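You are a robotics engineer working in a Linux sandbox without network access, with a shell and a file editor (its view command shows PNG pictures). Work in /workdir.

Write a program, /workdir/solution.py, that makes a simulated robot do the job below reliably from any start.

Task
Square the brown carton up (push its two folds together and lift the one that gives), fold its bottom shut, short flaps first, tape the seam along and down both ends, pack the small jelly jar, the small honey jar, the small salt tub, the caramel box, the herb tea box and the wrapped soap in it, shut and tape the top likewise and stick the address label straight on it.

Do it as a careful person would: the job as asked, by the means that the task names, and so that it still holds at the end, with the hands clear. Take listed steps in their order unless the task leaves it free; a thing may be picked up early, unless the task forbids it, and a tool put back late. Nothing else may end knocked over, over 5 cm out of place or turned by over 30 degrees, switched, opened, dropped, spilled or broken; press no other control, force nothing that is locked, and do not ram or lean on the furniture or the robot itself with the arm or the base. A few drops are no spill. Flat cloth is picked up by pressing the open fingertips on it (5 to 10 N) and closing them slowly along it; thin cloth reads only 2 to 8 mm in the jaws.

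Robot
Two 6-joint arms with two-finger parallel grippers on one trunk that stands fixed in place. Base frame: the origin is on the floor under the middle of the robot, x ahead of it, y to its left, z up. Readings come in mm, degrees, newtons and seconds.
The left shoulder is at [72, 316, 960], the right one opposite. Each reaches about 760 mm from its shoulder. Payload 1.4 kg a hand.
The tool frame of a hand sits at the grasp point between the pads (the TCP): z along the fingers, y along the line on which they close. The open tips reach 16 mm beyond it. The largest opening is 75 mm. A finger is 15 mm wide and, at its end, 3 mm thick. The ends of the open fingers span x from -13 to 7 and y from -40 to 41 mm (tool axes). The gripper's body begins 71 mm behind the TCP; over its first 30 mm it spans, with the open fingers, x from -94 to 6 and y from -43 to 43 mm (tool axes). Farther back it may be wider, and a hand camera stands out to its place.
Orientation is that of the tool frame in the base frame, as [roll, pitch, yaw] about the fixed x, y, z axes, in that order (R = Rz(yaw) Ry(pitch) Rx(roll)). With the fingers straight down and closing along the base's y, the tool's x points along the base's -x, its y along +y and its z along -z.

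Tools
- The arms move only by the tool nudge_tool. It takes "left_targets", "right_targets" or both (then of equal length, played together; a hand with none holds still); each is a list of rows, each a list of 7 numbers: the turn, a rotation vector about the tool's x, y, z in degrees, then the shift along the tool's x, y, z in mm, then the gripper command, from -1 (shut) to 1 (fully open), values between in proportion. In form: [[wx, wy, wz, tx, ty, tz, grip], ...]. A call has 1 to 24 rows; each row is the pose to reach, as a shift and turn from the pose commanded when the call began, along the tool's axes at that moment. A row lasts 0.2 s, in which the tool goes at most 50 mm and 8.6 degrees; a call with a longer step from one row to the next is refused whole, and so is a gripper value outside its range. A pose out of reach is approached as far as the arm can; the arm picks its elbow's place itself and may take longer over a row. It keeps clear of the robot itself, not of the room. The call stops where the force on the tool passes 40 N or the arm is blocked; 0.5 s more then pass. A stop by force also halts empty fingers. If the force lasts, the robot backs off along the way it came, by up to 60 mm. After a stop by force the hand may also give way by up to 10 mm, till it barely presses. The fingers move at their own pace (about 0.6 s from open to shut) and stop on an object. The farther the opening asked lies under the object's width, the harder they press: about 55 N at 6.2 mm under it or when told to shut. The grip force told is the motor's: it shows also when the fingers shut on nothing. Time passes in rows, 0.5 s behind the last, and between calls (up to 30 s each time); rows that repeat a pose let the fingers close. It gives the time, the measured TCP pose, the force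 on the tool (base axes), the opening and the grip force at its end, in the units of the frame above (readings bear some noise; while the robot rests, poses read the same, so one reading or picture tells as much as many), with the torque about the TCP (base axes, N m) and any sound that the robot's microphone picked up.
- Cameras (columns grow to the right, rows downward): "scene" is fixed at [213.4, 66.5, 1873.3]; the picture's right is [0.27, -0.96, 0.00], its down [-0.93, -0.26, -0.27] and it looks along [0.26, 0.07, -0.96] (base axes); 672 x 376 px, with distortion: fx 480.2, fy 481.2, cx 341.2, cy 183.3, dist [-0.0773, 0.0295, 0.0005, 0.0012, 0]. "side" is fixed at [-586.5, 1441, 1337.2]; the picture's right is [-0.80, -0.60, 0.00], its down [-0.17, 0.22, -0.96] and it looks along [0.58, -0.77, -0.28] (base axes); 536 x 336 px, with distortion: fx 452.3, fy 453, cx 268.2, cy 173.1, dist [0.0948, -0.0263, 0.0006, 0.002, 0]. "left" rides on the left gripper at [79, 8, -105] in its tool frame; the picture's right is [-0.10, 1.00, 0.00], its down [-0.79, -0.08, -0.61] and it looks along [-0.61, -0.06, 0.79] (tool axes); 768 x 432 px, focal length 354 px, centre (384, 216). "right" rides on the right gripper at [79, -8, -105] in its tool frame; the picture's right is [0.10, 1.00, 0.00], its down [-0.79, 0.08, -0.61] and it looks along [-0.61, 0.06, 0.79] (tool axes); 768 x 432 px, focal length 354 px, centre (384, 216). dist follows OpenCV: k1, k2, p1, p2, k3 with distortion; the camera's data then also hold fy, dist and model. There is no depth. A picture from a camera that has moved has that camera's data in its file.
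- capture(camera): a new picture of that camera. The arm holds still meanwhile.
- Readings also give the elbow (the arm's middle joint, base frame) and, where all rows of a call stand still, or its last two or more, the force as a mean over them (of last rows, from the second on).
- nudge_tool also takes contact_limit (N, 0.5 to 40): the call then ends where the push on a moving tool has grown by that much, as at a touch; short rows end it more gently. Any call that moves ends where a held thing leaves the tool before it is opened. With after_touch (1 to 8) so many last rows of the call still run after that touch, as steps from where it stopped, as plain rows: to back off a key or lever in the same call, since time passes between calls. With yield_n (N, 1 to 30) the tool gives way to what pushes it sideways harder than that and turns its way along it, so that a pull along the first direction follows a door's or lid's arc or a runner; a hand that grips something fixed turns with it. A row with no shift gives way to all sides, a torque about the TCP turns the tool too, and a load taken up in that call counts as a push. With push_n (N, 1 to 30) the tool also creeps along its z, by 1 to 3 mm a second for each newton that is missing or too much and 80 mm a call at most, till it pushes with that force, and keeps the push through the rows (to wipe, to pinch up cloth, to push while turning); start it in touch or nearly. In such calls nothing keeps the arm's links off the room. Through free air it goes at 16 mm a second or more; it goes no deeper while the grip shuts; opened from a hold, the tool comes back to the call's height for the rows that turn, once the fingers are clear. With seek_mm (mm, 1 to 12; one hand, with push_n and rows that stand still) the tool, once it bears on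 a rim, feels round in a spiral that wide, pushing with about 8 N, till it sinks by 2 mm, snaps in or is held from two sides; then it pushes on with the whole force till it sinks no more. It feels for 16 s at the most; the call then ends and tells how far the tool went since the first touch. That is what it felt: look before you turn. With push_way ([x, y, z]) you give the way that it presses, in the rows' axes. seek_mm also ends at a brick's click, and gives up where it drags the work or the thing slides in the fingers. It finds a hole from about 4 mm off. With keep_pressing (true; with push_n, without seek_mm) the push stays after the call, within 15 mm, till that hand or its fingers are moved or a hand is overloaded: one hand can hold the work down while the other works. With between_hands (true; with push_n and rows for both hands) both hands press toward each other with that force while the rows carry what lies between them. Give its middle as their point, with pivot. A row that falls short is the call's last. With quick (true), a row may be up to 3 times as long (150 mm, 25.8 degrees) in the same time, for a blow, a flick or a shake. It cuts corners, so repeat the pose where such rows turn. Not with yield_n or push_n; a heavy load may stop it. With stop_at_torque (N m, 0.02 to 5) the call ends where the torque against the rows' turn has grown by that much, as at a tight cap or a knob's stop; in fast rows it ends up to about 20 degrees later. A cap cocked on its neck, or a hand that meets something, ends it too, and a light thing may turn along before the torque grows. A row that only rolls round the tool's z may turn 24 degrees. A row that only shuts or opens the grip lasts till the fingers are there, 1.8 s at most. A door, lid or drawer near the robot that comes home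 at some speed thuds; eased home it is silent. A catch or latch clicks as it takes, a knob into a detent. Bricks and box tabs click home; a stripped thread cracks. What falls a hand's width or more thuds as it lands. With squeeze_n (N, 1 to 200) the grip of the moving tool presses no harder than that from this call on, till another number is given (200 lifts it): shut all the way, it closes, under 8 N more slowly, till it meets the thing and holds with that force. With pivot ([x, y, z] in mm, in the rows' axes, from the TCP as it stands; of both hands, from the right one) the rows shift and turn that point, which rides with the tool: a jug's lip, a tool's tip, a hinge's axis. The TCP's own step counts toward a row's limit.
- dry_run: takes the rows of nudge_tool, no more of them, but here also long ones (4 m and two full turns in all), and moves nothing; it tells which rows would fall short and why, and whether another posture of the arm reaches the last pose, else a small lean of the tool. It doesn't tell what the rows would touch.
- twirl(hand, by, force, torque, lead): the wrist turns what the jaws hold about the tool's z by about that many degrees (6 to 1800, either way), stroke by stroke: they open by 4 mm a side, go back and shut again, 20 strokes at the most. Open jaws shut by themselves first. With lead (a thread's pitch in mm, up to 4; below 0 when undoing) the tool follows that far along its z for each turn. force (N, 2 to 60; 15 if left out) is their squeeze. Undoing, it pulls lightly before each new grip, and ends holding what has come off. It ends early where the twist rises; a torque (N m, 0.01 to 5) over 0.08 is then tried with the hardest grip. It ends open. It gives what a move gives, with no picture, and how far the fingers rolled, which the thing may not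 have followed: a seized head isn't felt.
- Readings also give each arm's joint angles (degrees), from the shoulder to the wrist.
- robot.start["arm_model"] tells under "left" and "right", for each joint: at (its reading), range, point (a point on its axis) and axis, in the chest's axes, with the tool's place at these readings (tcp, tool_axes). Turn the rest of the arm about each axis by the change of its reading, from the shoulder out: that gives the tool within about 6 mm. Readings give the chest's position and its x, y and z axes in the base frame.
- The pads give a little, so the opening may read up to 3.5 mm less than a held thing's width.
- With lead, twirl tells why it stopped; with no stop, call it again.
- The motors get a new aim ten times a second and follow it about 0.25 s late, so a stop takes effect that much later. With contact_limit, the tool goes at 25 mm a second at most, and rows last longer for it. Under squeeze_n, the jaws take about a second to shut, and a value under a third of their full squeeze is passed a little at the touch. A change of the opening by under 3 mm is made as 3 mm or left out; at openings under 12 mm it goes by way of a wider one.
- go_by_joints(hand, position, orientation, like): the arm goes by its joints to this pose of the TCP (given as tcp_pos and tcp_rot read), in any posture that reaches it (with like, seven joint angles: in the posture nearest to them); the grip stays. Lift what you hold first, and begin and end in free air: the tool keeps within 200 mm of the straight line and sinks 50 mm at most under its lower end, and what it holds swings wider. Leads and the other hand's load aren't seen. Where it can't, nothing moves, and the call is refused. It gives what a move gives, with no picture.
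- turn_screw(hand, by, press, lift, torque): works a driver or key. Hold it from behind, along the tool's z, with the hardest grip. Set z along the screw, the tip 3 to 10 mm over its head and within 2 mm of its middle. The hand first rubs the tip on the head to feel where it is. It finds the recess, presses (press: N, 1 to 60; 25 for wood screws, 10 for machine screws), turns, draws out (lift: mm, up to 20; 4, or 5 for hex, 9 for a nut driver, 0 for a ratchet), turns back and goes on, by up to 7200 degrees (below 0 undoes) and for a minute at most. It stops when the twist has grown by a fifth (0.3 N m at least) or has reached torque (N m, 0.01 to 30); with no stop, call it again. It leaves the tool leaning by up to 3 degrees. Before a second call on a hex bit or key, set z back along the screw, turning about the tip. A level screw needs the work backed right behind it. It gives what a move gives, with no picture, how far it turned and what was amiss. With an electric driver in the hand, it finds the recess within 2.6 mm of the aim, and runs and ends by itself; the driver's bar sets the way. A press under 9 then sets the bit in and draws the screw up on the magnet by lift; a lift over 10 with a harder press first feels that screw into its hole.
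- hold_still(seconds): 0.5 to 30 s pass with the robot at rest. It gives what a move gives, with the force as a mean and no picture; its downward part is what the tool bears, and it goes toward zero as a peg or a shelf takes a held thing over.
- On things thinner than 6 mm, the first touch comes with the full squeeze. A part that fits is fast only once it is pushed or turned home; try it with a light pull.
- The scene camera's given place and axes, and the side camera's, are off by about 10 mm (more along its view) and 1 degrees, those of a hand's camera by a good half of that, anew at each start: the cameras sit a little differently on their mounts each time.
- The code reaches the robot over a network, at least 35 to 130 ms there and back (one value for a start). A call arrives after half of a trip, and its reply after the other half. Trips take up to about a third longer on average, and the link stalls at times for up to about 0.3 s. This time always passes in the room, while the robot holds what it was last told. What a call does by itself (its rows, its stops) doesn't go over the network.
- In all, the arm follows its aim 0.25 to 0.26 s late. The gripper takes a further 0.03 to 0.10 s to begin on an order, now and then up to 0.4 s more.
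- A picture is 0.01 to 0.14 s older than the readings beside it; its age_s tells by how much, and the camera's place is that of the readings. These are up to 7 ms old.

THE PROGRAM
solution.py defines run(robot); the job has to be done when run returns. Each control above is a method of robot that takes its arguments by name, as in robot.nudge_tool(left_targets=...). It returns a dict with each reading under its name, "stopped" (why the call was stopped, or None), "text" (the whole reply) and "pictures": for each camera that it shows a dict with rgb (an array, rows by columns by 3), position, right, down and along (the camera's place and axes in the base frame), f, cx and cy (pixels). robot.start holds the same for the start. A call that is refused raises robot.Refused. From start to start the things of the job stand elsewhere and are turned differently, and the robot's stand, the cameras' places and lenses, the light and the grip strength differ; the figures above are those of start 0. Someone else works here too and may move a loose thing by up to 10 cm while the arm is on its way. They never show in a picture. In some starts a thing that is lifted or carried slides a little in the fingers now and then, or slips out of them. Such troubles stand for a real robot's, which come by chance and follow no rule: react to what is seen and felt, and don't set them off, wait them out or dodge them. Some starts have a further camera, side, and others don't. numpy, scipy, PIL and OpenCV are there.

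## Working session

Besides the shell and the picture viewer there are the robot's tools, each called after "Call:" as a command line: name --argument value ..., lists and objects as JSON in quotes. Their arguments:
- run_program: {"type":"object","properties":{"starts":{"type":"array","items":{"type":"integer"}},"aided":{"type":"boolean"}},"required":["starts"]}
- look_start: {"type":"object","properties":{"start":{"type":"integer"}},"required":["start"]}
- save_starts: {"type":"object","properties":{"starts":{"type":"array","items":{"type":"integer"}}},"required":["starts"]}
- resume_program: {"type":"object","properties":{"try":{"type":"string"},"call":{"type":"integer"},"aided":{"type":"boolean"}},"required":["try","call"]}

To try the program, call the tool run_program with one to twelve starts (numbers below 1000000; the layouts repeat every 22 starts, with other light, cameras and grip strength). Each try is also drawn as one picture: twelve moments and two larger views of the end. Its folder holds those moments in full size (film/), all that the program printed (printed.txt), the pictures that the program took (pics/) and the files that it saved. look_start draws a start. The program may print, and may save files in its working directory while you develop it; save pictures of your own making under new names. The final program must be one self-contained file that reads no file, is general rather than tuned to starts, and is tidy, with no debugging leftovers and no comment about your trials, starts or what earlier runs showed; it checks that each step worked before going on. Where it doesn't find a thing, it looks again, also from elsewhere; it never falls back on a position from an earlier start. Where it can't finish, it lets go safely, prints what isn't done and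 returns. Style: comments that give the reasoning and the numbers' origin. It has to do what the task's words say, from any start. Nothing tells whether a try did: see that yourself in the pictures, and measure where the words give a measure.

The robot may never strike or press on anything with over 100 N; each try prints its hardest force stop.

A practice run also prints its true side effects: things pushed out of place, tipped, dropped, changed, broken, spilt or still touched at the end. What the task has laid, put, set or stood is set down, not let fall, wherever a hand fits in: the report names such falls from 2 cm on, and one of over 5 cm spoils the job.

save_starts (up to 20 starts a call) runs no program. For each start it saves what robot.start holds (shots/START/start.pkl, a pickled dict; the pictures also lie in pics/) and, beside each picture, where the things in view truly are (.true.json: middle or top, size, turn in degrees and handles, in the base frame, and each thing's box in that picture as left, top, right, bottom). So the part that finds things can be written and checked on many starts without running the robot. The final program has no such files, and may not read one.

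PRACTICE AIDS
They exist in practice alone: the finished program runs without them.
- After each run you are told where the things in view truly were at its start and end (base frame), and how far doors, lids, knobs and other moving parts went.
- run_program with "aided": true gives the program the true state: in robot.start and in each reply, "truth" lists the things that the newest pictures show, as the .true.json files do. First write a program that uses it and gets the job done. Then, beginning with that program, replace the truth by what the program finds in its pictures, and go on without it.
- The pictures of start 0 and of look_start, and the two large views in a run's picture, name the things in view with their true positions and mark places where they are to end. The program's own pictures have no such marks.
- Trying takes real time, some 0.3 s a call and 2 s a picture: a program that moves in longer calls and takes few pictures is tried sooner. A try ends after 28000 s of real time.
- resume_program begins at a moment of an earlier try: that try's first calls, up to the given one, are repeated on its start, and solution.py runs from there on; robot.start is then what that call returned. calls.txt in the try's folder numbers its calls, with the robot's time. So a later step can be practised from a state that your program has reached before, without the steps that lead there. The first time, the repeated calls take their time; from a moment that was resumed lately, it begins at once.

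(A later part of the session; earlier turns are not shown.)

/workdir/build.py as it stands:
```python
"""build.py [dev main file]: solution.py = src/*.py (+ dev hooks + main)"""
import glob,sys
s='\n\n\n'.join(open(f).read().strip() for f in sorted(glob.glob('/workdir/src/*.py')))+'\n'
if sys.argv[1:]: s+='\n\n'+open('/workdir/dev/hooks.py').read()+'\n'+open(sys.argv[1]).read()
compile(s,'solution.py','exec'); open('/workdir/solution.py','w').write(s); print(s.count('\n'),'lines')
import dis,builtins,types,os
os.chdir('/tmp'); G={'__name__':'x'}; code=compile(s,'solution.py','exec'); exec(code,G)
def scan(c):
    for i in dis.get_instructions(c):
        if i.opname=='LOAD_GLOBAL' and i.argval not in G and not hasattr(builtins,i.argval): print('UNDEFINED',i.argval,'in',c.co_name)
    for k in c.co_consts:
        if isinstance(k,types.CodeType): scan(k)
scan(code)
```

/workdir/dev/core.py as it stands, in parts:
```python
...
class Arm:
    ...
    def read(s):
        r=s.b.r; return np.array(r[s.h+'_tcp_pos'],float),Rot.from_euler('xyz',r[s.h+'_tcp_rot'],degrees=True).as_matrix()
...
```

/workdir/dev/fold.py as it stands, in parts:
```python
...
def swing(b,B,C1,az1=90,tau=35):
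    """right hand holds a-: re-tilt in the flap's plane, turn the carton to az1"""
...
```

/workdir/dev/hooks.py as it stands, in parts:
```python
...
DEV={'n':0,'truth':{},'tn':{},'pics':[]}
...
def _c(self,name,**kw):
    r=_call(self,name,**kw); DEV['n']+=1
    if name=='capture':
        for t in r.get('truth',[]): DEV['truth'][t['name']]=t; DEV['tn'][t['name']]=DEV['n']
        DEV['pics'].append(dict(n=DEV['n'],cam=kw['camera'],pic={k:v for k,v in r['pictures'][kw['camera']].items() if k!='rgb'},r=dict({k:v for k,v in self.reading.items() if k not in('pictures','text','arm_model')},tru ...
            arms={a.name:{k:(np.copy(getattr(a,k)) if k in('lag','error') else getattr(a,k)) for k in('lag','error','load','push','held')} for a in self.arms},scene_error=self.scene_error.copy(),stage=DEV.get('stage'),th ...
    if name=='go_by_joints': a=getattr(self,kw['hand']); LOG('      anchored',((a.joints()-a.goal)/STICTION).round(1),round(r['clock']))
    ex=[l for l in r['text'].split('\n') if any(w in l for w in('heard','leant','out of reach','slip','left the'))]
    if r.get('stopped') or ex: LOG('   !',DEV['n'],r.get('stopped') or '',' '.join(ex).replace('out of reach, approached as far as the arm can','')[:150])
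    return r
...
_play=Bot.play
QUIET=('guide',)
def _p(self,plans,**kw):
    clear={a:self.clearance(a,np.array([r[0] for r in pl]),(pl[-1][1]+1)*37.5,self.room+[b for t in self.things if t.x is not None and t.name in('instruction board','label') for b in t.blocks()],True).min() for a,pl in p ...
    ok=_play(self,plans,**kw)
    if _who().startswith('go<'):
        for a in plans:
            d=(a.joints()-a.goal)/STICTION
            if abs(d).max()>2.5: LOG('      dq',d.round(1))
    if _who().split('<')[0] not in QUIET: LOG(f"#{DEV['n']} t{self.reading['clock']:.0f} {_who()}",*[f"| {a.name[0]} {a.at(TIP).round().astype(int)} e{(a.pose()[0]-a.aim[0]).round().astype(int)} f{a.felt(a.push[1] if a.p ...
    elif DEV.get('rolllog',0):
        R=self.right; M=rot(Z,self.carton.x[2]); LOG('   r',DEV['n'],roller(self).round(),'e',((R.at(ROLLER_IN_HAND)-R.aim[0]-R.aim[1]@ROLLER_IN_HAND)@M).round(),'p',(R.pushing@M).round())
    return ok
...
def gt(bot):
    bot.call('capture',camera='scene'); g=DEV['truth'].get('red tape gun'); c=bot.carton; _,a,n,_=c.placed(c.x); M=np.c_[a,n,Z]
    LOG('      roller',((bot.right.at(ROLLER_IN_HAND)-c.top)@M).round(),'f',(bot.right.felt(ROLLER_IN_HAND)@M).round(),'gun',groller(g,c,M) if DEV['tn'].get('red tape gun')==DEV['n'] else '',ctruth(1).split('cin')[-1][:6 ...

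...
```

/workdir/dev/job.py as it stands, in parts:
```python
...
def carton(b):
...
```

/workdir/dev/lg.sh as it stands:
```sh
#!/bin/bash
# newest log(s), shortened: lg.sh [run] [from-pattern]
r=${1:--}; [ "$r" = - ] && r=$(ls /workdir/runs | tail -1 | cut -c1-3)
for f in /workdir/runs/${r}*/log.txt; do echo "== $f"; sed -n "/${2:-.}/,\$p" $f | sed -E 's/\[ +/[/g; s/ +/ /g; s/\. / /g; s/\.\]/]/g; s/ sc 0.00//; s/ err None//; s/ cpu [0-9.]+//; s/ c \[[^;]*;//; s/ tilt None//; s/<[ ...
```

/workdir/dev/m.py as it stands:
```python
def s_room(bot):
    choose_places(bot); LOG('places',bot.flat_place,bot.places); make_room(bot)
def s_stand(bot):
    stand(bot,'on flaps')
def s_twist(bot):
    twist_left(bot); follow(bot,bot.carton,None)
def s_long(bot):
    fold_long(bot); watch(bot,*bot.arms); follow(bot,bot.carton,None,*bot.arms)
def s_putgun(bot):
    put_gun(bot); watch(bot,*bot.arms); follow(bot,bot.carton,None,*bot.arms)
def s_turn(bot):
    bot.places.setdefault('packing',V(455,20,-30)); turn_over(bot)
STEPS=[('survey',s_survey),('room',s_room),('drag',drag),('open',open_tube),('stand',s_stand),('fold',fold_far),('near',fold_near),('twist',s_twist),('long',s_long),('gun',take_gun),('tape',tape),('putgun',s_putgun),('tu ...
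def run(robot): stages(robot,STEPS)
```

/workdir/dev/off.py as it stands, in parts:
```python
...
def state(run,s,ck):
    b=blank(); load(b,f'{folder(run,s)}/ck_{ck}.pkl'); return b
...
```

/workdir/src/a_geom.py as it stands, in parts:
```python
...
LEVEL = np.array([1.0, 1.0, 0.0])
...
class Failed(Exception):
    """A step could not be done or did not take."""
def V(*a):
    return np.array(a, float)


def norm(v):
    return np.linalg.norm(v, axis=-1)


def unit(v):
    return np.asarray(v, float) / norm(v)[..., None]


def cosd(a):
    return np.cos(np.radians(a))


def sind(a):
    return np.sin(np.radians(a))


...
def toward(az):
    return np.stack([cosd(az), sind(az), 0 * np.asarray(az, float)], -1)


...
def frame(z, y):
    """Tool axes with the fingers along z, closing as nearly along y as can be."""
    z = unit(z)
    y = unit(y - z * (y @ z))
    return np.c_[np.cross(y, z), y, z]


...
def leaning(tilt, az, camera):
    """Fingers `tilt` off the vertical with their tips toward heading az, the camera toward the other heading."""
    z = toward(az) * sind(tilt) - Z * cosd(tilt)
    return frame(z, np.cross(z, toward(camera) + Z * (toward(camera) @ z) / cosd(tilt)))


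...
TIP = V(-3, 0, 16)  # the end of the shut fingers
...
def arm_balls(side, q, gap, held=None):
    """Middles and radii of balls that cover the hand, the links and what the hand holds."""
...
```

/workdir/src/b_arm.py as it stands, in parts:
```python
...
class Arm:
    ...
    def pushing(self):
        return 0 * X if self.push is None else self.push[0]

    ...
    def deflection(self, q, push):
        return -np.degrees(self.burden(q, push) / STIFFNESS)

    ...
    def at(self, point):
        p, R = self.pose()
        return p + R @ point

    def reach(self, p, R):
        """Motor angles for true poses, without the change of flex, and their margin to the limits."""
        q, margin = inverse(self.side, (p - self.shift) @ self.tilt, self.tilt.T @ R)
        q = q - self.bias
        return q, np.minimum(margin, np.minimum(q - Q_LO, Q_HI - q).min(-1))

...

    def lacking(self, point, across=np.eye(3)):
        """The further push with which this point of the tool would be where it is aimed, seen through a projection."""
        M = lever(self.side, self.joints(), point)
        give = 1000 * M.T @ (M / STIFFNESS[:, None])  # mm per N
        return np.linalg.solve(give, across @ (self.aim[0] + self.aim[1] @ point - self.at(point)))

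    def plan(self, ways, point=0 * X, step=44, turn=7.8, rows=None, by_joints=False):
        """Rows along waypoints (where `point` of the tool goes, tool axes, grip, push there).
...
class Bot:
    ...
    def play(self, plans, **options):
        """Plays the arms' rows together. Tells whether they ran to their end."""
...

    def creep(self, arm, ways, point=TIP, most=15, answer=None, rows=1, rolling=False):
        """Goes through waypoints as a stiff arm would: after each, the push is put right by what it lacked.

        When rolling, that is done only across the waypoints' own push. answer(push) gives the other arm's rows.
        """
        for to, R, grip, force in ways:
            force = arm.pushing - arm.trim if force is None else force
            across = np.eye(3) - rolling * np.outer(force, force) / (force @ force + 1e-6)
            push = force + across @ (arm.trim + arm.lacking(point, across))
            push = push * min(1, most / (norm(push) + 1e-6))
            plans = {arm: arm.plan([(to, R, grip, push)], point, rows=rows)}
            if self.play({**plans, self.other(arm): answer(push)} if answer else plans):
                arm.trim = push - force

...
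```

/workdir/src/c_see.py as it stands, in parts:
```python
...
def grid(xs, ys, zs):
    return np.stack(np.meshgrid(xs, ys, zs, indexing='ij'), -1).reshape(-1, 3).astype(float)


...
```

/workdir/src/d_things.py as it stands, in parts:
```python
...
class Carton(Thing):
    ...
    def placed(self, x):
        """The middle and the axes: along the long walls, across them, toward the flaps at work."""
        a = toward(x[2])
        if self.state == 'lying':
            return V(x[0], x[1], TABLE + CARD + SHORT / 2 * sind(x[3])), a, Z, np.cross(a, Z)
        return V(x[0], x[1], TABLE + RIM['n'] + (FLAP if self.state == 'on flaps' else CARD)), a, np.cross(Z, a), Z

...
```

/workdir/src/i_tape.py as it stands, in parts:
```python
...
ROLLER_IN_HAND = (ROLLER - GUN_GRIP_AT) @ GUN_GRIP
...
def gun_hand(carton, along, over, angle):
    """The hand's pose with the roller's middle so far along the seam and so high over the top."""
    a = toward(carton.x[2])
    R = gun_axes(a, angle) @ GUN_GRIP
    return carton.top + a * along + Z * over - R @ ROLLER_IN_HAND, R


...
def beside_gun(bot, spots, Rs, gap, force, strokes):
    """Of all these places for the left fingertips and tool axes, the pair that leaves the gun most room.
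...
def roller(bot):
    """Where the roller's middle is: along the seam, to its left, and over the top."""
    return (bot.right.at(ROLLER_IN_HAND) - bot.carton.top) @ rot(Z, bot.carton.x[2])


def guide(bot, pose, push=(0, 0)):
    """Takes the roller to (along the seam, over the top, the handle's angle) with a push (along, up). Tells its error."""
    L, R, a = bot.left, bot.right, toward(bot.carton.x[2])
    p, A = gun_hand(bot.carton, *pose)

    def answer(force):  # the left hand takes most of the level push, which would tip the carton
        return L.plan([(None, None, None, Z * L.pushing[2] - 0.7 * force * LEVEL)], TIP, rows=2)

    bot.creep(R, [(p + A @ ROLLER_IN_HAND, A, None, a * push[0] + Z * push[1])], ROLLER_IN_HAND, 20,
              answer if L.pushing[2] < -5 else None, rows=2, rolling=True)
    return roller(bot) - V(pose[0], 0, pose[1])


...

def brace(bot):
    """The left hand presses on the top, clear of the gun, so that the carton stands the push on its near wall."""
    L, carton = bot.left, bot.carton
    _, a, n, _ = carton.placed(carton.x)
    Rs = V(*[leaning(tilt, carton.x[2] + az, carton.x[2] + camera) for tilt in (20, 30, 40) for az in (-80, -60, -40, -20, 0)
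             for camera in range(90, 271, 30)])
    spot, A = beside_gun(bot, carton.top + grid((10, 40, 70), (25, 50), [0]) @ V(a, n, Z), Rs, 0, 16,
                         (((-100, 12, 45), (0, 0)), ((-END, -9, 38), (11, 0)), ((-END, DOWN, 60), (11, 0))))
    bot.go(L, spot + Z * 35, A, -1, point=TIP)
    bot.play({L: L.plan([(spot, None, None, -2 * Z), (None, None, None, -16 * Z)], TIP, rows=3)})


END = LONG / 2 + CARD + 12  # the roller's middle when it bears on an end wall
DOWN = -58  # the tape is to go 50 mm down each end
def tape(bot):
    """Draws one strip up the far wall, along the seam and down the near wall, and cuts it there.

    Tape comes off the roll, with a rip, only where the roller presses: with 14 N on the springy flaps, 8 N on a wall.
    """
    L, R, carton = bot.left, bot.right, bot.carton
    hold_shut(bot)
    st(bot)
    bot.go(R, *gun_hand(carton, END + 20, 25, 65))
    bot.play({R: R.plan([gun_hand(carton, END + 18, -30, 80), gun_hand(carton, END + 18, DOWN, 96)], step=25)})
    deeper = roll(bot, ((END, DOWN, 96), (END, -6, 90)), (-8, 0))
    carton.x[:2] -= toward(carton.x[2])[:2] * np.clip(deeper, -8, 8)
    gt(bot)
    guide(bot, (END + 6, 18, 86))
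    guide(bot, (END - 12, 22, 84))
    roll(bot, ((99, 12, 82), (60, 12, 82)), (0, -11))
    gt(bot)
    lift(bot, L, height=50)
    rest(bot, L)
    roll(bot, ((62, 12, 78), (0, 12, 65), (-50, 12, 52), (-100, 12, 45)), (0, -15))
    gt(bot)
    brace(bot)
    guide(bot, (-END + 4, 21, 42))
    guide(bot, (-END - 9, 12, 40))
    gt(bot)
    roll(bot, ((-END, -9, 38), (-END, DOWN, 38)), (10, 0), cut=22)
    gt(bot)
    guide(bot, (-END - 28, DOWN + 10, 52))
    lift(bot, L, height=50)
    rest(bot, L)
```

```bash
cd /workdir; dev/lg.sh
```

```text
== /workdir/runs/070_start1/log.txt
restored /workdir/runs/069_start1/ck_tape.key
CKPT tape call 215 t 295
beside 52.13300807568878 65.68524357039011 [423.2 3.6 899 ] [0.4 -0.2 -0.9]
#216 t297 go | l [424 4 969] e[0 0 0] f[0.4 -0.2 -0.5] g75
 anchored [0.4 -0.1 0.3 -0.6 -0.2 -0.7] 298
#218 t301 hold_shut | l [417 8 902] e[-6 4 3] f[2.5 -2 -25.6] g44
 TRUE cin [470, -26, 891] yaw -29.0; bb=90 fb=90 lb=90 rb=90 bw=93 lw=87
#221 t312 go | r [572 -49 1102] e[1 3 -6] f[-1.4 -1 1.7] g22
 anchored [1.5 0.5 0.1 0.2 0.1 -0.1] 313
#223 t315 tape | r [659 -103 1026] e[1 -2 2] f[-0.5 -0.2 0.7] g22
 ! 229 heard: rip
 ! 231 heard: rip
 ! 232 heard: rip
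 roller [136 -2 -3] f [0 -0 -0] gun ('true', [139.0, -0.0, -4.0], 91) [469, -27, 891] yaw -29.0; bb=90 fb=90 lb=90 rb=90 
 ! 242 heard: rip
 ! 245 heard: rip
 roller [58 -0 23] f [0 -0 -1] gun ('true', [63.0, -2.0, 23.0], 91) [469, -27, 891] yaw -29.0; bb=90 fb=90 lb=90 rb=90 
#249 t342 lift | l [421 5 945] e[-2 1 -4] f[-1.3 1.1 3.4] g44
#250 t345 go | l [244 331 974] e[0 1 0] f[-0.3 -0.4 -0.4] g44
 ! 255 heard: rip
 ! 258 heard: rip
 ! 260 heard: rip
 ! 261 heard: rip
 ! 262 heard: rip
 ! 264 heard: rip
 ! 265 heard: rip
 ! 266 heard: rip
 roller [-99 -0 19] f [-2 -2 1] gun ('true', [-97.0, 1.0, 19.0], 90) [467, -26, 891] yaw -29.0; bb=90 fb=90 lb=90 lt=0 b
beside 50.863365218545916 68.13654156792664 [506.2 14.9 899 ] [0 -0.5 -0.9]
#270 t368 go | l [507 15 937] e[0 0 3] f[0.4 -1.5 -1.5] g0
#271 t370 brace | l [506 14 905] e[0 0 6] f[0.6 -1.7 -18.8] g0
 roller [-136 2 12] f [-0 -1 1] gun ('true', [-132.0, 2.0, 13.0], 90) [467, -27, 891] yaw -29.0; bb=90 fb=90 lb=90 rb=90 
 ! 278 heard: rip
 ! 280 heard: rip, snap
 ! 281 heard: rip, snap
 ! 282 heard: rip, snap
#283 t384 roll | r [241 128 1030] e[1 -2 -1] f[-0.6 -0 0 ] g22
#293 t395 roll | r [243 129 1030] e[2 -1 -1] f[-2.9 -2.6 1 ] g22
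#302 t405 roll | r [242 127 1034] e[2 -3 3] f[-0.3 0.7 0.1] g22
FAILED tape the tape did not take
```

View /workdir/runs/070_start1/film.png

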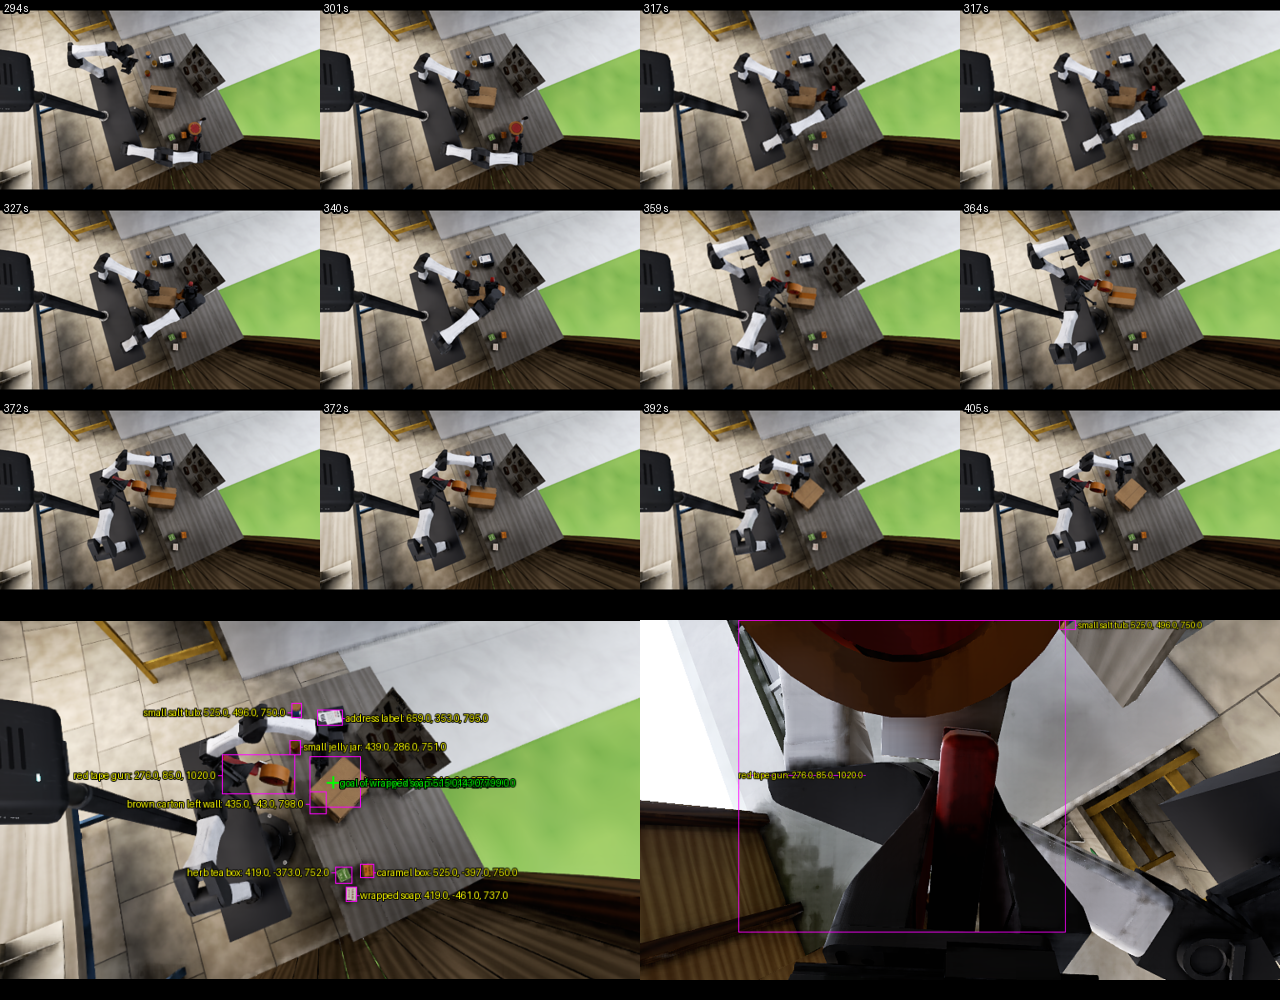

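```bash
cd /workdir; cat > /tmp/t7.py <<'E'
exec(open('/workdir/dev/off.py').read())
b=state(69,1,'tape'); c=b.carton
for C in ((470,-27,-29),(455,-15,-33),(510,-20,-33),(440,-30,-37)):
  c.x[:3]=C; _,a,n,_=c.placed(c.x)
  for gap in (0,44):
    Rs=V(*[leaning(tilt,c.x[2]+az,c.x[2]+camera) for tilt in (20,30,40) for az in (-80,-60,-40,-20,0) for camera in range(90,271,30)]) if gap==0 else V(*[frame(toward(c.x[2]+skew)*sind(lean)-Z*cosd(lean),toward(c.x[2]+skew+90)) for skew in (0,-15,-30,-45,-60) for lean in (20,30,40,50)])
    for al in (-10,20,50):
      print(C,gap,al,end=' '); s,A=beside_gun(b,c.top+grid([al],[0],[0])@V(a,n,Z),Rs,gap,20,(((-100,12,45),(0,0)),((-END,-9,38),(11,0)),((-END,DOWN,60),(11,0))))
E
python3 /tmp/t7.py
```

```text
(470, -27, -29) 0 -10 beside 38.65442929680783 45.496696735348536 [461.3 -22.2 899. ] [-0.2 -0.5 -0.9]
(470, -27, -29) 0 20 beside 49.57765093283163 40.595681770969264 [487.5 -36.7 899. ] [ 0.  -0.5 -0.9]
(470, -27, -29) 0 50 beside 45.578031719522414 48.76793384467075 [513.7 -51.2 899. ] [ 0.  -0.6 -0.8]
(470, -27, -29) 44 -10 beside 12.984669860392458 37.873616415188366 [461.3 -22.2 899. ] [ 0.  -0.8 -0.6]
(470, -27, -29) 44 20 beside 39.22077869696598 36.75324478661079 [487.5 -36.7 899. ] [ 0.  -0.8 -0.6]
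(470, -27, -29) 44 50 beside 35.79376658262646 30.334319847313708 [513.7 -51.2 899. ] [ 0.  -0.8 -0.6]
(455, -15, -33) 0 -10 beside 34.82095206074342 35.68491261124939 [446.6  -9.6 899. ] [-0.3 -0.6 -0.8]
(455, -15, -33) 0 20 beside 35.827887178077376 36.31750310653281 [471.8 -25.9 899. ] [-0.  -0.6 -0.8]
(455, -15, -33) 0 50 beside 34.6776723325127 27.819695654132744 [496.9 -42.2 899. ] [-0.  -0.6 -0.8]
(455, -15, -33) 44 -10 beside 12.984669860392469 25.926450921945616 [446.6  -9.6 899. ] [-0.  -0.8 -0.6]
(455, -15, -33) 44 20 beside 25.626251513735976 22.67235084946992 [471.8 -25.9 899. ] [-0.  -0.8 -0.6]
(455, -15, -33) 44 50 beside 22.184613973522083 11.685580176049243 [496.9 -42.2 899. ] [ 0.2 -0.7 -0.6]
(510, -20, -33) 0 -10 beside 13.40100728260943 39.56143740920851 [501.6 -14.6 899. ] [-0.  -0.6 -0.8]
(510, -20, -33) 0 20 beside 26.98586903504965 32.85082366298198 [526.8 -30.9 899. ] [ 0.2 -0.6 -0.8]
(510, -20, -33) 0 50 beside 15.571707292863874 24.197677402653298 [551.9 -47.2 899. ] [ 0.2 -0.6 -0.8]
(510, -20, -33) 44 -10 beside 12.984669860392525 19.08236389376207 [501.6 -14.6 899. ] [-0.  -0.8 -0.6]
(510, -20, -33) 44 20 beside 11.593286098579732 9.32179454479968 [526.8 -30.9 899. ] [ 0.2 -0.7 -0.6]
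(510, -20, -33) 44 50 beside 3.9077352678771504 10.108830681271087 [551.9 -47.2 899. ] [ 0.2 -0.7 -0.6]
(440, -30, -37) 0 -10 beside 30.77715722516131 28.762345960196328 [432. -24. 899.] [-0.1 -0.5 -0.9]
(440, -30, -37) 0 20 beside 27.691832745300633 31.051997623018835 [456. -42. 899.] [-0.1 -0.6 -0.8]
(440, -30, -37) 0 50 beside 28.142646206117224 21.62245041594622 [479.9 -60.1 899. ] [-0.1 -0.6 -0.8]
(440, -30, -37) 44 -10 beside 12.984669860392405 22.539099421912113 [432. -24. 899.] [-0.1 -0.8 -0.6]
(440, -30, -37) 44 20 beside 17.302005593268046 18.119677061921664 [456. -42. 899.] [-0.1 -0.8 -0.6]
(440, -30, -37) 44 50 beside 15.629020344082022 7.564511001215628 [479.9 -60.1 899. ] [ 0.1 -0.8 -0.6]
```

```bash
cd /workdir; python3 - <<'E'
def sub(f,a,b,n=1):
    s=open(f).read(); assert s.count(a)>=1,(f,a); open(f,'w').write(s.replace(a,b) if n==0 else s.replace(a,b,n))
f='src/i_tape.py'
sub(f,"grid((10, 40, 70), (25, 50), [0]) @ V(a, n, Z), Rs, 0, 16,","grid((0, 10), (20, 0, 40), [0]) @ V(n, a, Z), Rs, 0, 18,")
sub(f,"((-END, -9, 38), (11, 0)), ((-END, DOWN, 60), (11, 0))","((-END, -9, 38), (10, 0)), ((-END, DOWN, 60), (10, 0))")
sub(f,"-16 * Z","-18 * Z")
sub(f,"(10, 0), cut=22","(9, 0), cut=22")
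sub(f,'''    gt(bot)
    brace(bot)
''','''    gt(bot)


def tape_near(bot):
    L = bot.left
    brace(bot)
''')
sub('dev/m.py',"('tape',tape),","('tape',tape),('tnear',s_tnear),")
sub('dev/m.py',"STEPS=[","""def s_tnear(bot):
    DEV['rolllog']=1; tape_near(bot); DEV['rolllog']=0
STEPS=[""")
sub('dev/hooks.py',"if r.get('stopped') or ex:","if r.get('stopped') or ex and (DEV.get('rolllog') or not ex[0].endswith('heard: rip')):")
sub('dev/hooks.py',"'p',(R.pushing@M).round())","'p',(R.pushing@M).round(),'L',((self.left.at(TIP)-self.carton.top)@M).round())")
E
python3 build.py dev/m.py
```

```text
2231 lines
```

Call:
resume_program --try "064_start1" --call 215 --aided true

```text
start 1: the program ran to its end; ended at 406 s after 86 calls; force stops 0; side effects: parcel back bottom is still touched; parcel gun is still touched; picture: runs/071_start1/film.png
truly, at the start (base frame, mm): brown carton middle [539.0, -40.0, 722.0], turned -100.0 degrees; small jelly jar middle [438.0, 242.0, 751.0], turned -137.0 degrees; brown carton inside top [495.0, -32.0, 798.0], turned -100.0 degrees; small honey jar middle [545.0, 364.0, 751.0], turned -42.0 degrees; small salt tub middle [525.0, 496.0, 750.0], turned 70.0 degrees; caramel box middle [377.0, -52.0, 750.0], turned -107.0 degrees; herb tea box middle [419.0, -373.0, 752.0], turned -89.0 degrees; wrapped soap middle [419.0, -461.0, 737.0], turned -116.0 degrees; address label middle [659.0, 353.0, 795.0], turned -99.0 degrees; brown carton back bottom flap middle [427.0, -173.0, 731.0], turned to 0.0 degrees (shut 90.0, open 0.0); brown carton right bottom flap middle [425.0, -208.0, 724.0], turned to -0.0 degrees (shut 90.0, open 0.0); brown carton front bottom flap middle [452.0, -25.0, 722.0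], turned to 0.0 degrees (shut 90.0, open 0.0); brown carton left bottom flap middle [461.0, 9.0, 728.0], turned to 0.0 degrees (shut 90.0, open 0.0); brown carton back wall middle [514.0, -188.0, 731.0], turned to 178.0 degrees (shut 90.0, open 0.0); brown carton left wall middle [545.0, -5.0, 728.0], turned to 2.0 degrees (shut 90.0, open 0.0); brown carton back top flap middle [602.0, -203.0, 731.0], turned to 0.0 degrees (shut 90.0, open 0.0)
truly, at the end (base frame, mm): brown carton middle [455.0, -109.0, 846.0], turned -22.0 degrees; small jelly jar middle [439.0, 286.0, 751.0], turned -137.0 degrees; brown carton inside top [484.0, -38.0, 891.0], turned -22.0 degrees; small honey jar middle [545.0, 364.0, 751.0], turned -42.0 degrees; small salt tub middle [525.0, 496.0, 750.0], turned 70.0 degrees; caramel box middle [525.0, -397.0, 750.0], turned -106.0 degrees; herb tea box middle [419.0, -373.0, 752.0], turned -89.0 degrees; wrapped soap middle [419.0, -461.0, 737.0], turned -116.0 degrees; address label middle [659.0, 353.0, 795.0], turned -99.0 degrees; brown carton back bottom flap middle [504.0, -4.0, 897.0], turned to 90.3 degrees (shut 90.0, open 0.0); brown carton front bottom flap middle [469.0, -73.0, 897.0], turned to 90.2 degrees (shut 90.0, open 0.0); brown carton right bottom flap middle [555.0, -65.0, 893.0], turned to 90.0 degrees (shut 90.0, open 0.0); red tape gun middle [273.0, 86.0, 1019.0], turned -30.0 degrees; brown carton back wall middle [518.0, 31.0, 846.0], turned to 92.4 degrees (shut 90.0, open 0.0); brown carton left bottom flap middle [418.0, -12.0, 893.0], turned to 90.0 degrees (shut 90.0, open 0.0); brown carton left wall middle [383.0, 3.0, 846.0], turned to 87.6 degrees (shut 90.0, open 0.0)
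truly, parts that move: brown carton back bottom flap turns from 90 (shut) to 0 (open) degrees: 0 at the start, 0 to 90.3 on the way, 90.3 at the end; brown carton right bottom flap turns from 90 (shut) to 0 (open) degrees: -0 at the start, -0 to 90.1 on the way, 90 at the end; brown carton front bottom flap turns from 90 (shut) to 0 (open) degrees: 0 at the start, 0 to 90.4 on the way, 90.2 at the end; brown carton left bottom flap turns from 90 (shut) to 0 (open) degrees: 0 at the start, 0 to 90 on the way, 90 at the end; brown carton back wall turns from 90 (shut) to 0 (open) degrees: 178 at the start, 92.4 to 178 on the way, 92.4 at the end; brown carton left wall turns from 90 (shut) to 0 (open) degrees: 2 at the start, 2 to 87.6 on the way, 87.6 at the end; brown carton back top flap turns from 90 (shut) to 0 (open) degrees: 0 at the start, 0 to 0 on the way, 0 at the end; brown carton left top flap turns from 90 (shut) to 0 (open) degrees: 0.3 at the start, 0.3 to 0.3 on the way, 0.3 at the end
FAILED tnear Failed('the tape did not take')
```

```bash
cd /workdir; dev/lg.sh - "CKPT tnear"
```

```text
== /workdir/runs/071_start1/log.txt
CKPT tnear call 269 t 364
beside 48.863365218545916 45.07077725789124 [495.5 -24.9 899 ] [0 -0.5 -0.9]
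#270 t369 go | l [494 -25 934] e[-1 0 0] f[0.7 -1.3 -1.6] g0
 ! 271 left hand : row 5 (row 5: the arm would meet the other arm; short by 36.0 mm and 6.0 degrees)
#271 t370 brace | l [492 -23 897] e[0 0 0] f[1.2 -1.9 -9.5] g0
 ! 272 right hand : row 1 (row 1: the arm would meet the other arm; short by 19.0 mm and 2.0 degrees)
 r 272 [-105 2 20] e [-0 -0 0] p [0 0 0] L [16 10 -2]
 r 273 [-137 1 14] e [-2 1 2] p [0 0 0] L [16 10 -2]
 roller [-137 1 14] f [-0 -1 1] gun ('true', [-134.0, 3.0, 14.0], 91) [465, -27, 891] yaw -29.0; bb=90 fb=90 lb=90 rb=90 
 r 275 [-134 0 -10] e [-0 0 -1] p [1 1 -1] L [16 10 -2]
 r 276 [-135 1 -10] e [-1 1 -1] p [1 0 -0] L [16 10 -2]
 r 277 [-131 7 -12] e [-10 7 -3] p [0 -0 0] L [16 10 -2]
 ! 278 heard: rip
 r 278 [-123 -3 -8] e [-2 -3 1] p [0 -4 3] L [24 11 -2]
 ! 279 heard: rip
 r 279 [-115 -8 4] e [11 -8 13] p [4 -3 2] L [24 11 -2]
 r 280 [-84 -21 10] e [42 -21 19] p [9 3 -3] L [24 11 -2]
 ! 281 heard: snap
 r 281 [-210 48 -37] e [-84 48 -28] p [1 10 -9] L [24 11 -2]
 ! 282 heard: rip, snap
 r 282 [-81 -65 29] e [54 -65 38] p [-2 -13 9] L [27 12 -2]
#283 t383 roll | r [240 128 1031] e[0 -2 0] f[-0.4 -0.3 0.1] g22
 r 284 [-136 3 -9] e [-2 3 0] p [1 1 -0] L [27 12 -2]
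 r 285 [-135 3 -8] e [-1 3 1] p [0 0 -0] L [27 12 -2]
 r 286 [-115 -4 -4] e [6 -4 5] p [0 -1 1] L [27 12 -2]
 r 287 [-129 8 -10] e [-8 8 -1] p [1 2 -2] L [27 12 -2]
 ! 288 heard: rip
 r 288 [-116 -12 -6] e [10 -12 3] p [4 -2 1] L [28 12 -2]
 ! 289 heard: rip
 r 289 [-77 -29 12] e [49 -29 21] p [10 3 -3] L [29 12 -2]
 ! 290 right hand : row 6 (row 6: the arm would meet the other arm; short by 5.0 mm and 1.0 degrees) heard: snap
 r 290 [-228 55 -45] e [0 0 0] p [0 0 0] L [29 12 -2]
 r 291 [-136 -1 -11] e [-1 -1 -2] p [0 0 0] L [29 12 -2]
#292 t394 roll | r [239 131 1031] e[-1 1 0] f[-1 -1.6 -0 ] g22
 r 293 [-134 0 -8] e [0 0 1] p [0 -0 0] L [29 12 -2]
 r 294 [-134 0 -8] e [0 0 1] p [-0 -0 0] L [29 12 -2]
 r 295 [-119 -2 -9] e [2 -2 0] p [1 -0 -0] L [29 12 -2]
 r 296 [-122 1 -9] e [-1 1 -0] p [1 1 -1] L [29 12 -2]
 r 297 [-113 -8 -3] e [13 -8 6] p [4 0 -0] L [29 12 -2]
 ! 298 heard: rip
 r 298 [-75 -26 13] e [51 -26 22] p [11 5 -4] L [29 12 -2]
 ! 299 heard: snap
 r 299 [-223 52 -43] e [-97 52 -34] p [1 12 -10] L [29 12 -2]
 ! 300 heard: rip, snap
 r 300 [-61 -94 47] e [74 -94 56] p [-2 -16 12] L [30 12 -2]
#301 t406 roll | r [240 128 1033] e[-1 -1 2] f[0.5 0.8 -0.2] g22
FAILED tnear the tape did not take
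```

```bash
cd /workdir; cat > /tmp/t7.py <<'E'
exec(open('/workdir/dev/off.py').read())
b=state(69,1,'tape'); c=b.carton; L,R=b.arms
for C in ((470,-27,-29),(455,-15,-33),(510,-20,-33),(440,-30,-37),(470,-45,-25)):
  c.x[:3]=C; _,a,n,_=c.placed(c.x)
  Rs=V(*[leaning(tilt,c.x[2]+az,c.x[2]+camera) for tilt in (20,30,40) for az in (-80,-60,-40,-20,0) for camera in range(90,271,30)])
  for al in (-10,20,):
      S=(((-END,-16,38),(10,0)),((-END,DOWN,60),(10,0)),((-END-9,12,40),(0,0)))
      print(C,al,end=' '); s,A=beside_gun(b,c.top+grid([al],[5],[0])@V(a,n,Z),Rs,0,18,S)
      q=L.reach(s-A@TIP,A)[0]; m1,r1=arm_balls(-1,q+L.deflection(q,(-18*Z,TIP)),0)
      for pose,push in S+(((-100,12,45),(0,0)),((-END,DOWN,38),(10,0))):
          q=R.reach(*gun_hand(c,*pose))[0]; m,r=arm_balls(1,q+R.deflection(q,(a*push[0],ROLLER_IN_HAND)),24)
          D=norm(m1[:,None]-m)-r1[:,None]-r; print('    ',round(D.min()),np.unravel_index(D.argmin(),D.shape)[0],np.unravel_index(D.argmin(),D.shape)[1],end='')
      print()
E
python3 /tmp/t7.py
```

```text
(470, -27, -29) -10 beside 41.93372597255134 45.801749432524346 [463.7 -17.8 899. ] [-0.2 -0.6 -0.8]
     79 31 6     90 31 6     46 31 0     58 31 0     79 31 15
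(470, -27, -29) 20 beside 45.578031719522414 45.989538870444335 [489.9 -32.3 899. ] [ 0.  -0.6 -0.8]
     72 31 15     86 28 0     46 31 0     56 30 0     79 31 15
(455, -15, -33) -10 beside 35.539632844056456 41.511430204322494 [449.3  -5.4 899. ] [-0.  -0.6 -0.8]
     58 31 15     77 30 6     42 30 9     49 31 6     75 32 15
(455, -15, -33) 20 beside 34.22483447916245 33.2061523236474 [474.5 -21.7 899. ] [ 0.2 -0.6 -0.8]
     54 30 15     66 29 6     33 30 9     35 29 0     71 30 15
(510, -20, -33) -10 beside 23.16778343560738 23.555157326559538 [504.3 -10.4 899. ] [-0.  -0.6 -0.8]
     41 31 6     79 30 6     24 31 0     46 30 0     49 31 15
(510, -20, -33) 20 beside 15.173635487407761 14.65198318818252 [529.5 -26.7 899. ] [ 0.2 -0.6 -0.8]
     39 31 6     67 27 0     15 30 0     34 29 0     47 30 15
(440, -30, -37) -10 beside 29.360543279568777 36.419377450039335 [435. -20. 899.] [-0.1 -0.6 -0.8]
     50 31 15     72 30 6     36 30 9     41 31 6     68 32 15
(440, -30, -37) 20 beside 25.058753776869956 28.609114269384833 [459. -38. 899.] [ 0.1 -0.6 -0.8]
     48 30 15     61 29 6     29 30 9     31 29 0     67 30 15
(470, -45, -25) -10 beside 46.23331166265262 60.24888626381022 [463.1 -36.2 899. ] [-0.1 -0.5 -0.9]
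     95 31 6     89 28 0     60 31 0     70 30 0     96 31 15
(470, -45, -25) 20 beside 49.57765093283163 58.576235984796824 [490.2 -48.9 899. ] [ 0.  -0.5 -0.9]
     91 31 15     81 28 0     59 31 0     65 30 0     93 31 15
```

```bash
cd /workdir; python3 - <<'E'
def sub(f,a,b,n=1):
    s=open(f).read(); assert s.count(a)>=1,(f,a); open(f,'w').write(s.replace(a,b) if n==0 else s.replace(a,b,n))
f='src/i_tape.py'
sub(f,"(((-100, 12, 45), (0, 0)), ((-END, -9, 38), (10, 0)), ((-END, DOWN, 60), (10, 0)))","(((-END, -16, 38), (0, 0)), ((-END, -16, 38), (10, 0)), ((-END, DOWN, 60), (0, 0)))")
sub(f,'''    brace(bot)
    guide(bot, (-END + 4, 21, 42))
    guide(bot, (-END - 9, 12, 40))
    gt(bot)
    roll(bot, ((-END, -9, 38), (-END, DOWN, 38)), (9, 0), cut=22)
''','''    swing(bot, (-END + 4, 23, 42), (-END - 12, 14, 40), (-END - 12, -16, 38))
    brace(bot)
    gt(bot)
    roll(bot, ((-END, -16, 38), (-END, DOWN, 38)), (9, 0), cut=22)
''')
sub(f,"    guide(bot, (-END - 28, DOWN + 10, 52))","    swing(bot, (-END - 28, DOWN + 10, 52))")
sub(f,'''    guide(bot, (END + 6, 18, 86))
    guide(bot, (END - 12, 22, 84))
''','''    swing(bot, (END + 8, 18, 86), (END - 12, 24, 84))
''')
sub(f,'''    bot.play({R: R.plan([gun_hand(carton, END + 18, -30, 80), gun_hand(carton, END + 18, DOWN, 96)], step=25)})
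''','''    swing(bot, (END + 18, -30, 80), (END + 18, DOWN, 96))
''')
s=open(f).read()
i=s.index("def guide("); j=s.index("def brace")
s=s[:i]+'''def swing(bot, *poses):
    """Takes the roller through free air by way of these poses: along the seam, over the top, the handle's angle."""
    L, R = bot.arms
    plans = {R: R.plan([(p + A @ ROLLER_IN_HAND, A, None, 0 * X) for pose in poses for p, A in [gun_hand(bot.carton, *pose)]],
                       ROLLER_IN_HAND, step=15)}
    bot.play({**plans, L: L.plan([(None, None, None, Z * L.pushing[2])], TIP, rows=2)})


def guide(bot, pose, push):
    """Takes the roller to a pose with a push (along the seam, up). Tells its error."""
    L, R, a = bot.left, bot.right, toward(bot.carton.x[2])
    p, A = gun_hand(bot.carton, *pose)

    def answer(force):  # the left hand takes most of the level push, which would tip the carton
        return L.plan([(None, None, None, Z * L.pushing[2] - 0.7 * force * LEVEL)], TIP, rows=2)

    bot.creep(R, [(p + A @ ROLLER_IN_HAND, A, None, a * push[0] + Z * push[1])], ROLLER_IN_HAND, 20,
              answer if L.pushing[2] < -5 else None, rows=2, rolling=norm(push) > 2)
    return roller(bot) - V(pose[0], 0, pose[1])


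def roll(bot, path, push, cut=0):
    """Lands the roller on a face, presses it along a path of poses and lifts it off. Tells how much deeper the face lay.

    On so soft an arm one newton throws the roller 15 mm, so it touches before it pushes, and rounds no edge while it does.
    With `cut`, the handle is tilted on by so much at the end, which sets the blade on the tape.
    """
    path, inward, bot.heard = V(*path), np.r_[unit(V(*push)), 0], ''
    poses = [pose for old, new in zip(path, path[1:]) for pose in
             np.linspace(old, new, 2 + int(norm((new - old) * V(1, 1, 2)) / 21))[1:]]
    poses += [path[-1] + Z * cut * share for share in (0.5, 1) if cut]
    for strength in (1, 1.1, 1.25):
        for depth, force in ((-8, 0), (4, 0.3), (4, 0.3), (0, 0.3 * norm(V(*push))), (0, 0.6 * norm(V(*push)))):
            guide(bot, path[0] + inward * depth, inward * force)
        for pose in [path[0]] + poses:
            error = guide(bot, pose, V(*push) * strength)
            if norm(error) > 24:
                break
        swing(bot, pose, pose - inward * 10)
        if norm(error) <= 24 and 'rip' in bot.heard:
            return error[::2] @ inward[:2]
        swing(bot, pose - inward * 25, path[0] - inward * 25)
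    raise Failed('the tape did not take')


'''+s[j:]
open(f,'w').write(s)
f='src/b_arm.py'
sub(f,'''        return np.linalg.solve(give, across @ (self.aim[0] + self.aim[1] @ point - self.at(point)))''',
'''        error = across @ (self.aim[0] + self.aim[1] @ point - self.at(point))
        return np.linalg.solve(give + slack * np.eye(3), error)''')
sub(f,"def lacking(self, point, across=np.eye(3)):","def lacking(self, point, across, slack):")
sub(f,'''seen through a projection."""''','''seen through a projection.

        Friction leaves errors of some mm, which are not worth a hard push where the arm is stiff: hence the slack (mm per N).
        """''')
sub(f,"arm.lacking(point, across))","arm.lacking(point, across, slack))")
sub(f,"rows=1, rolling=False):","rows=1, rolling=False, slack=0):")
sub('src/i_tape.py',"rolling=norm(push) > 2)","rolling=norm(push) > 2, slack=4)")
sub('dev/hooks.py',"QUIET=('guide',)","QUIET=('guide','swing')")
E
python3 build.py dev/m.py
```

```text
2239 lines
```

Call:
resume_program --try "071_start1" --call 269 --aided true

```text
start 1: the program ran to its end; ended at 461 s after 61 calls; force stops 0; side effects: none; picture: runs/072_start1/film.png
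truly, at the start (base frame, mm): brown carton middle [539.0, -40.0, 722.0], turned -100.0 degrees; small jelly jar middle [438.0, 242.0, 751.0], turned -137.0 degrees; brown carton inside top [495.0, -32.0, 798.0], turned -100.0 degrees; small honey jar middle [545.0, 364.0, 751.0], turned -42.0 degrees; small salt tub middle [525.0, 496.0, 750.0], turned 70.0 degrees; caramel box middle [377.0, -52.0, 750.0], turned -107.0 degrees; herb tea box middle [419.0, -373.0, 752.0], turned -89.0 degrees; wrapped soap middle [419.0, -461.0, 737.0], turned -116.0 degrees; address label middle [659.0, 353.0, 795.0], turned -99.0 degrees; brown carton back bottom flap middle [427.0, -173.0, 731.0], turned to 0.0 degrees (shut 90.0, open 0.0); brown carton right bottom flap middle [425.0, -208.0, 724.0], turned to -0.0 degrees (shut 90.0, open 0.0); brown carton front bottom flap middle [452.0, -25.0, 722.0], turned to 0.0 degrees (shut 90.0, open 0.0); brown carton left bottom flap middle [461.0, 9.0, 728.0], turned to 0.0 degrees (shut 90.0, open 0.0); brown carton back wall middle [514.0, -188.0, 731.0], turned to 178.0 degrees (shut 90.0, open 0.0); brown carton left wall middle [545.0, -5.0, 728.0], turned to 2.0 degrees (shut 90.0, open 0.0); brown carton back top flap middle [602.0, -203.0, 731.0], turned to 0.0 degrees (shut 90.0, open 0.0)
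truly, at the end (base frame, mm): brown carton middle [402.0, -93.0, 846.0], turned -43.0 degrees; small jelly jar middle [439.0, 286.0, 751.0], turned -137.0 degrees; brown carton inside top [455.0, -36.0, 891.0], turned -43.0 degrees; small honey jar middle [545.0, 364.0, 751.0], turned -42.0 degrees; small salt tub middle [525.0, 496.0, 750.0], turned 70.0 degrees; caramel box middle [525.0, -397.0, 750.0], turned -106.0 degrees; herb tea box middle [419.0, -373.0, 752.0], turned -89.0 degrees; wrapped soap middle [419.0, -461.0, 737.0], turned -116.0 degrees; address label middle [659.0, 353.0, 795.0], turned -99.0 degrees; brown carton front bottom flap middle [428.0, -65.0, 897.0], turned to 90.3 degrees (shut 90.0, open 0.0); brown carton left wall middle [375.0, 38.0, 846.0], turned to 87.5 degrees (shut 90.0, open 0.0); brown carton left bottom flap middle [402.0, 11.0, 893.0], turned to 89.9 degrees (shut 90.0, open 0.0); brown carton right bottom flap middle [512.0, -88.0, 893.0], turned to 89.9 degrees (shut 90.0, open 0.0); brown carton front top flap middle [405.0, -90.0, 758.0], turned to 6.3 degrees (shut 90.0, open 0.0); brown carton right wall middle [539.0, -115.0, 846.0], turned to 87.5 degrees (shut 90.0, open 0.0); brown carton back bottom flap middle [485.0, -12.0, 897.0], turned to 90.2 degrees (shut 90.0, open 0.0)
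truly, parts that move: brown carton back bottom flap turns from 90 (shut) to 0 (open) degrees: 0 at the start, 0 to 90.3 on the way, 90.2 at the end; brown carton right bottom flap turns from 90 (shut) to 0 (open) degrees: -0 at the start, -0 to 90.1 on the way, 89.9 at the end; brown carton front bottom flap turns from 90 (shut) to 0 (open) degrees: 0 at the start, 0 to 90.4 on the way, 90.3 at the end; brown carton left bottom flap turns from 90 (shut) to 0 (open) degrees: 0 at the start, 0 to 90 on the way, 89.9 at the end; brown carton back wall turns from 90 (shut) to 0 (open) degrees: 178 at the start, 92.5 to 178 on the way, 92.5 at the end; brown carton left wall turns from 90 (shut) to 0 (open) degrees: 2 at the start, 2 to 87.5 on the way, 87.5 at the end; brown carton back top flap turns from 90 (shut) to 0 (open) degrees: 0 at the start, -0.5 to 19.1 on the way, 4.2 at the end; brown carton left top flap turns from 90 (shut) to 0 (open) degrees: 0.3 at the start, 0.3 to 0.3 on the way, 0.3 at the end
DONE 461
```

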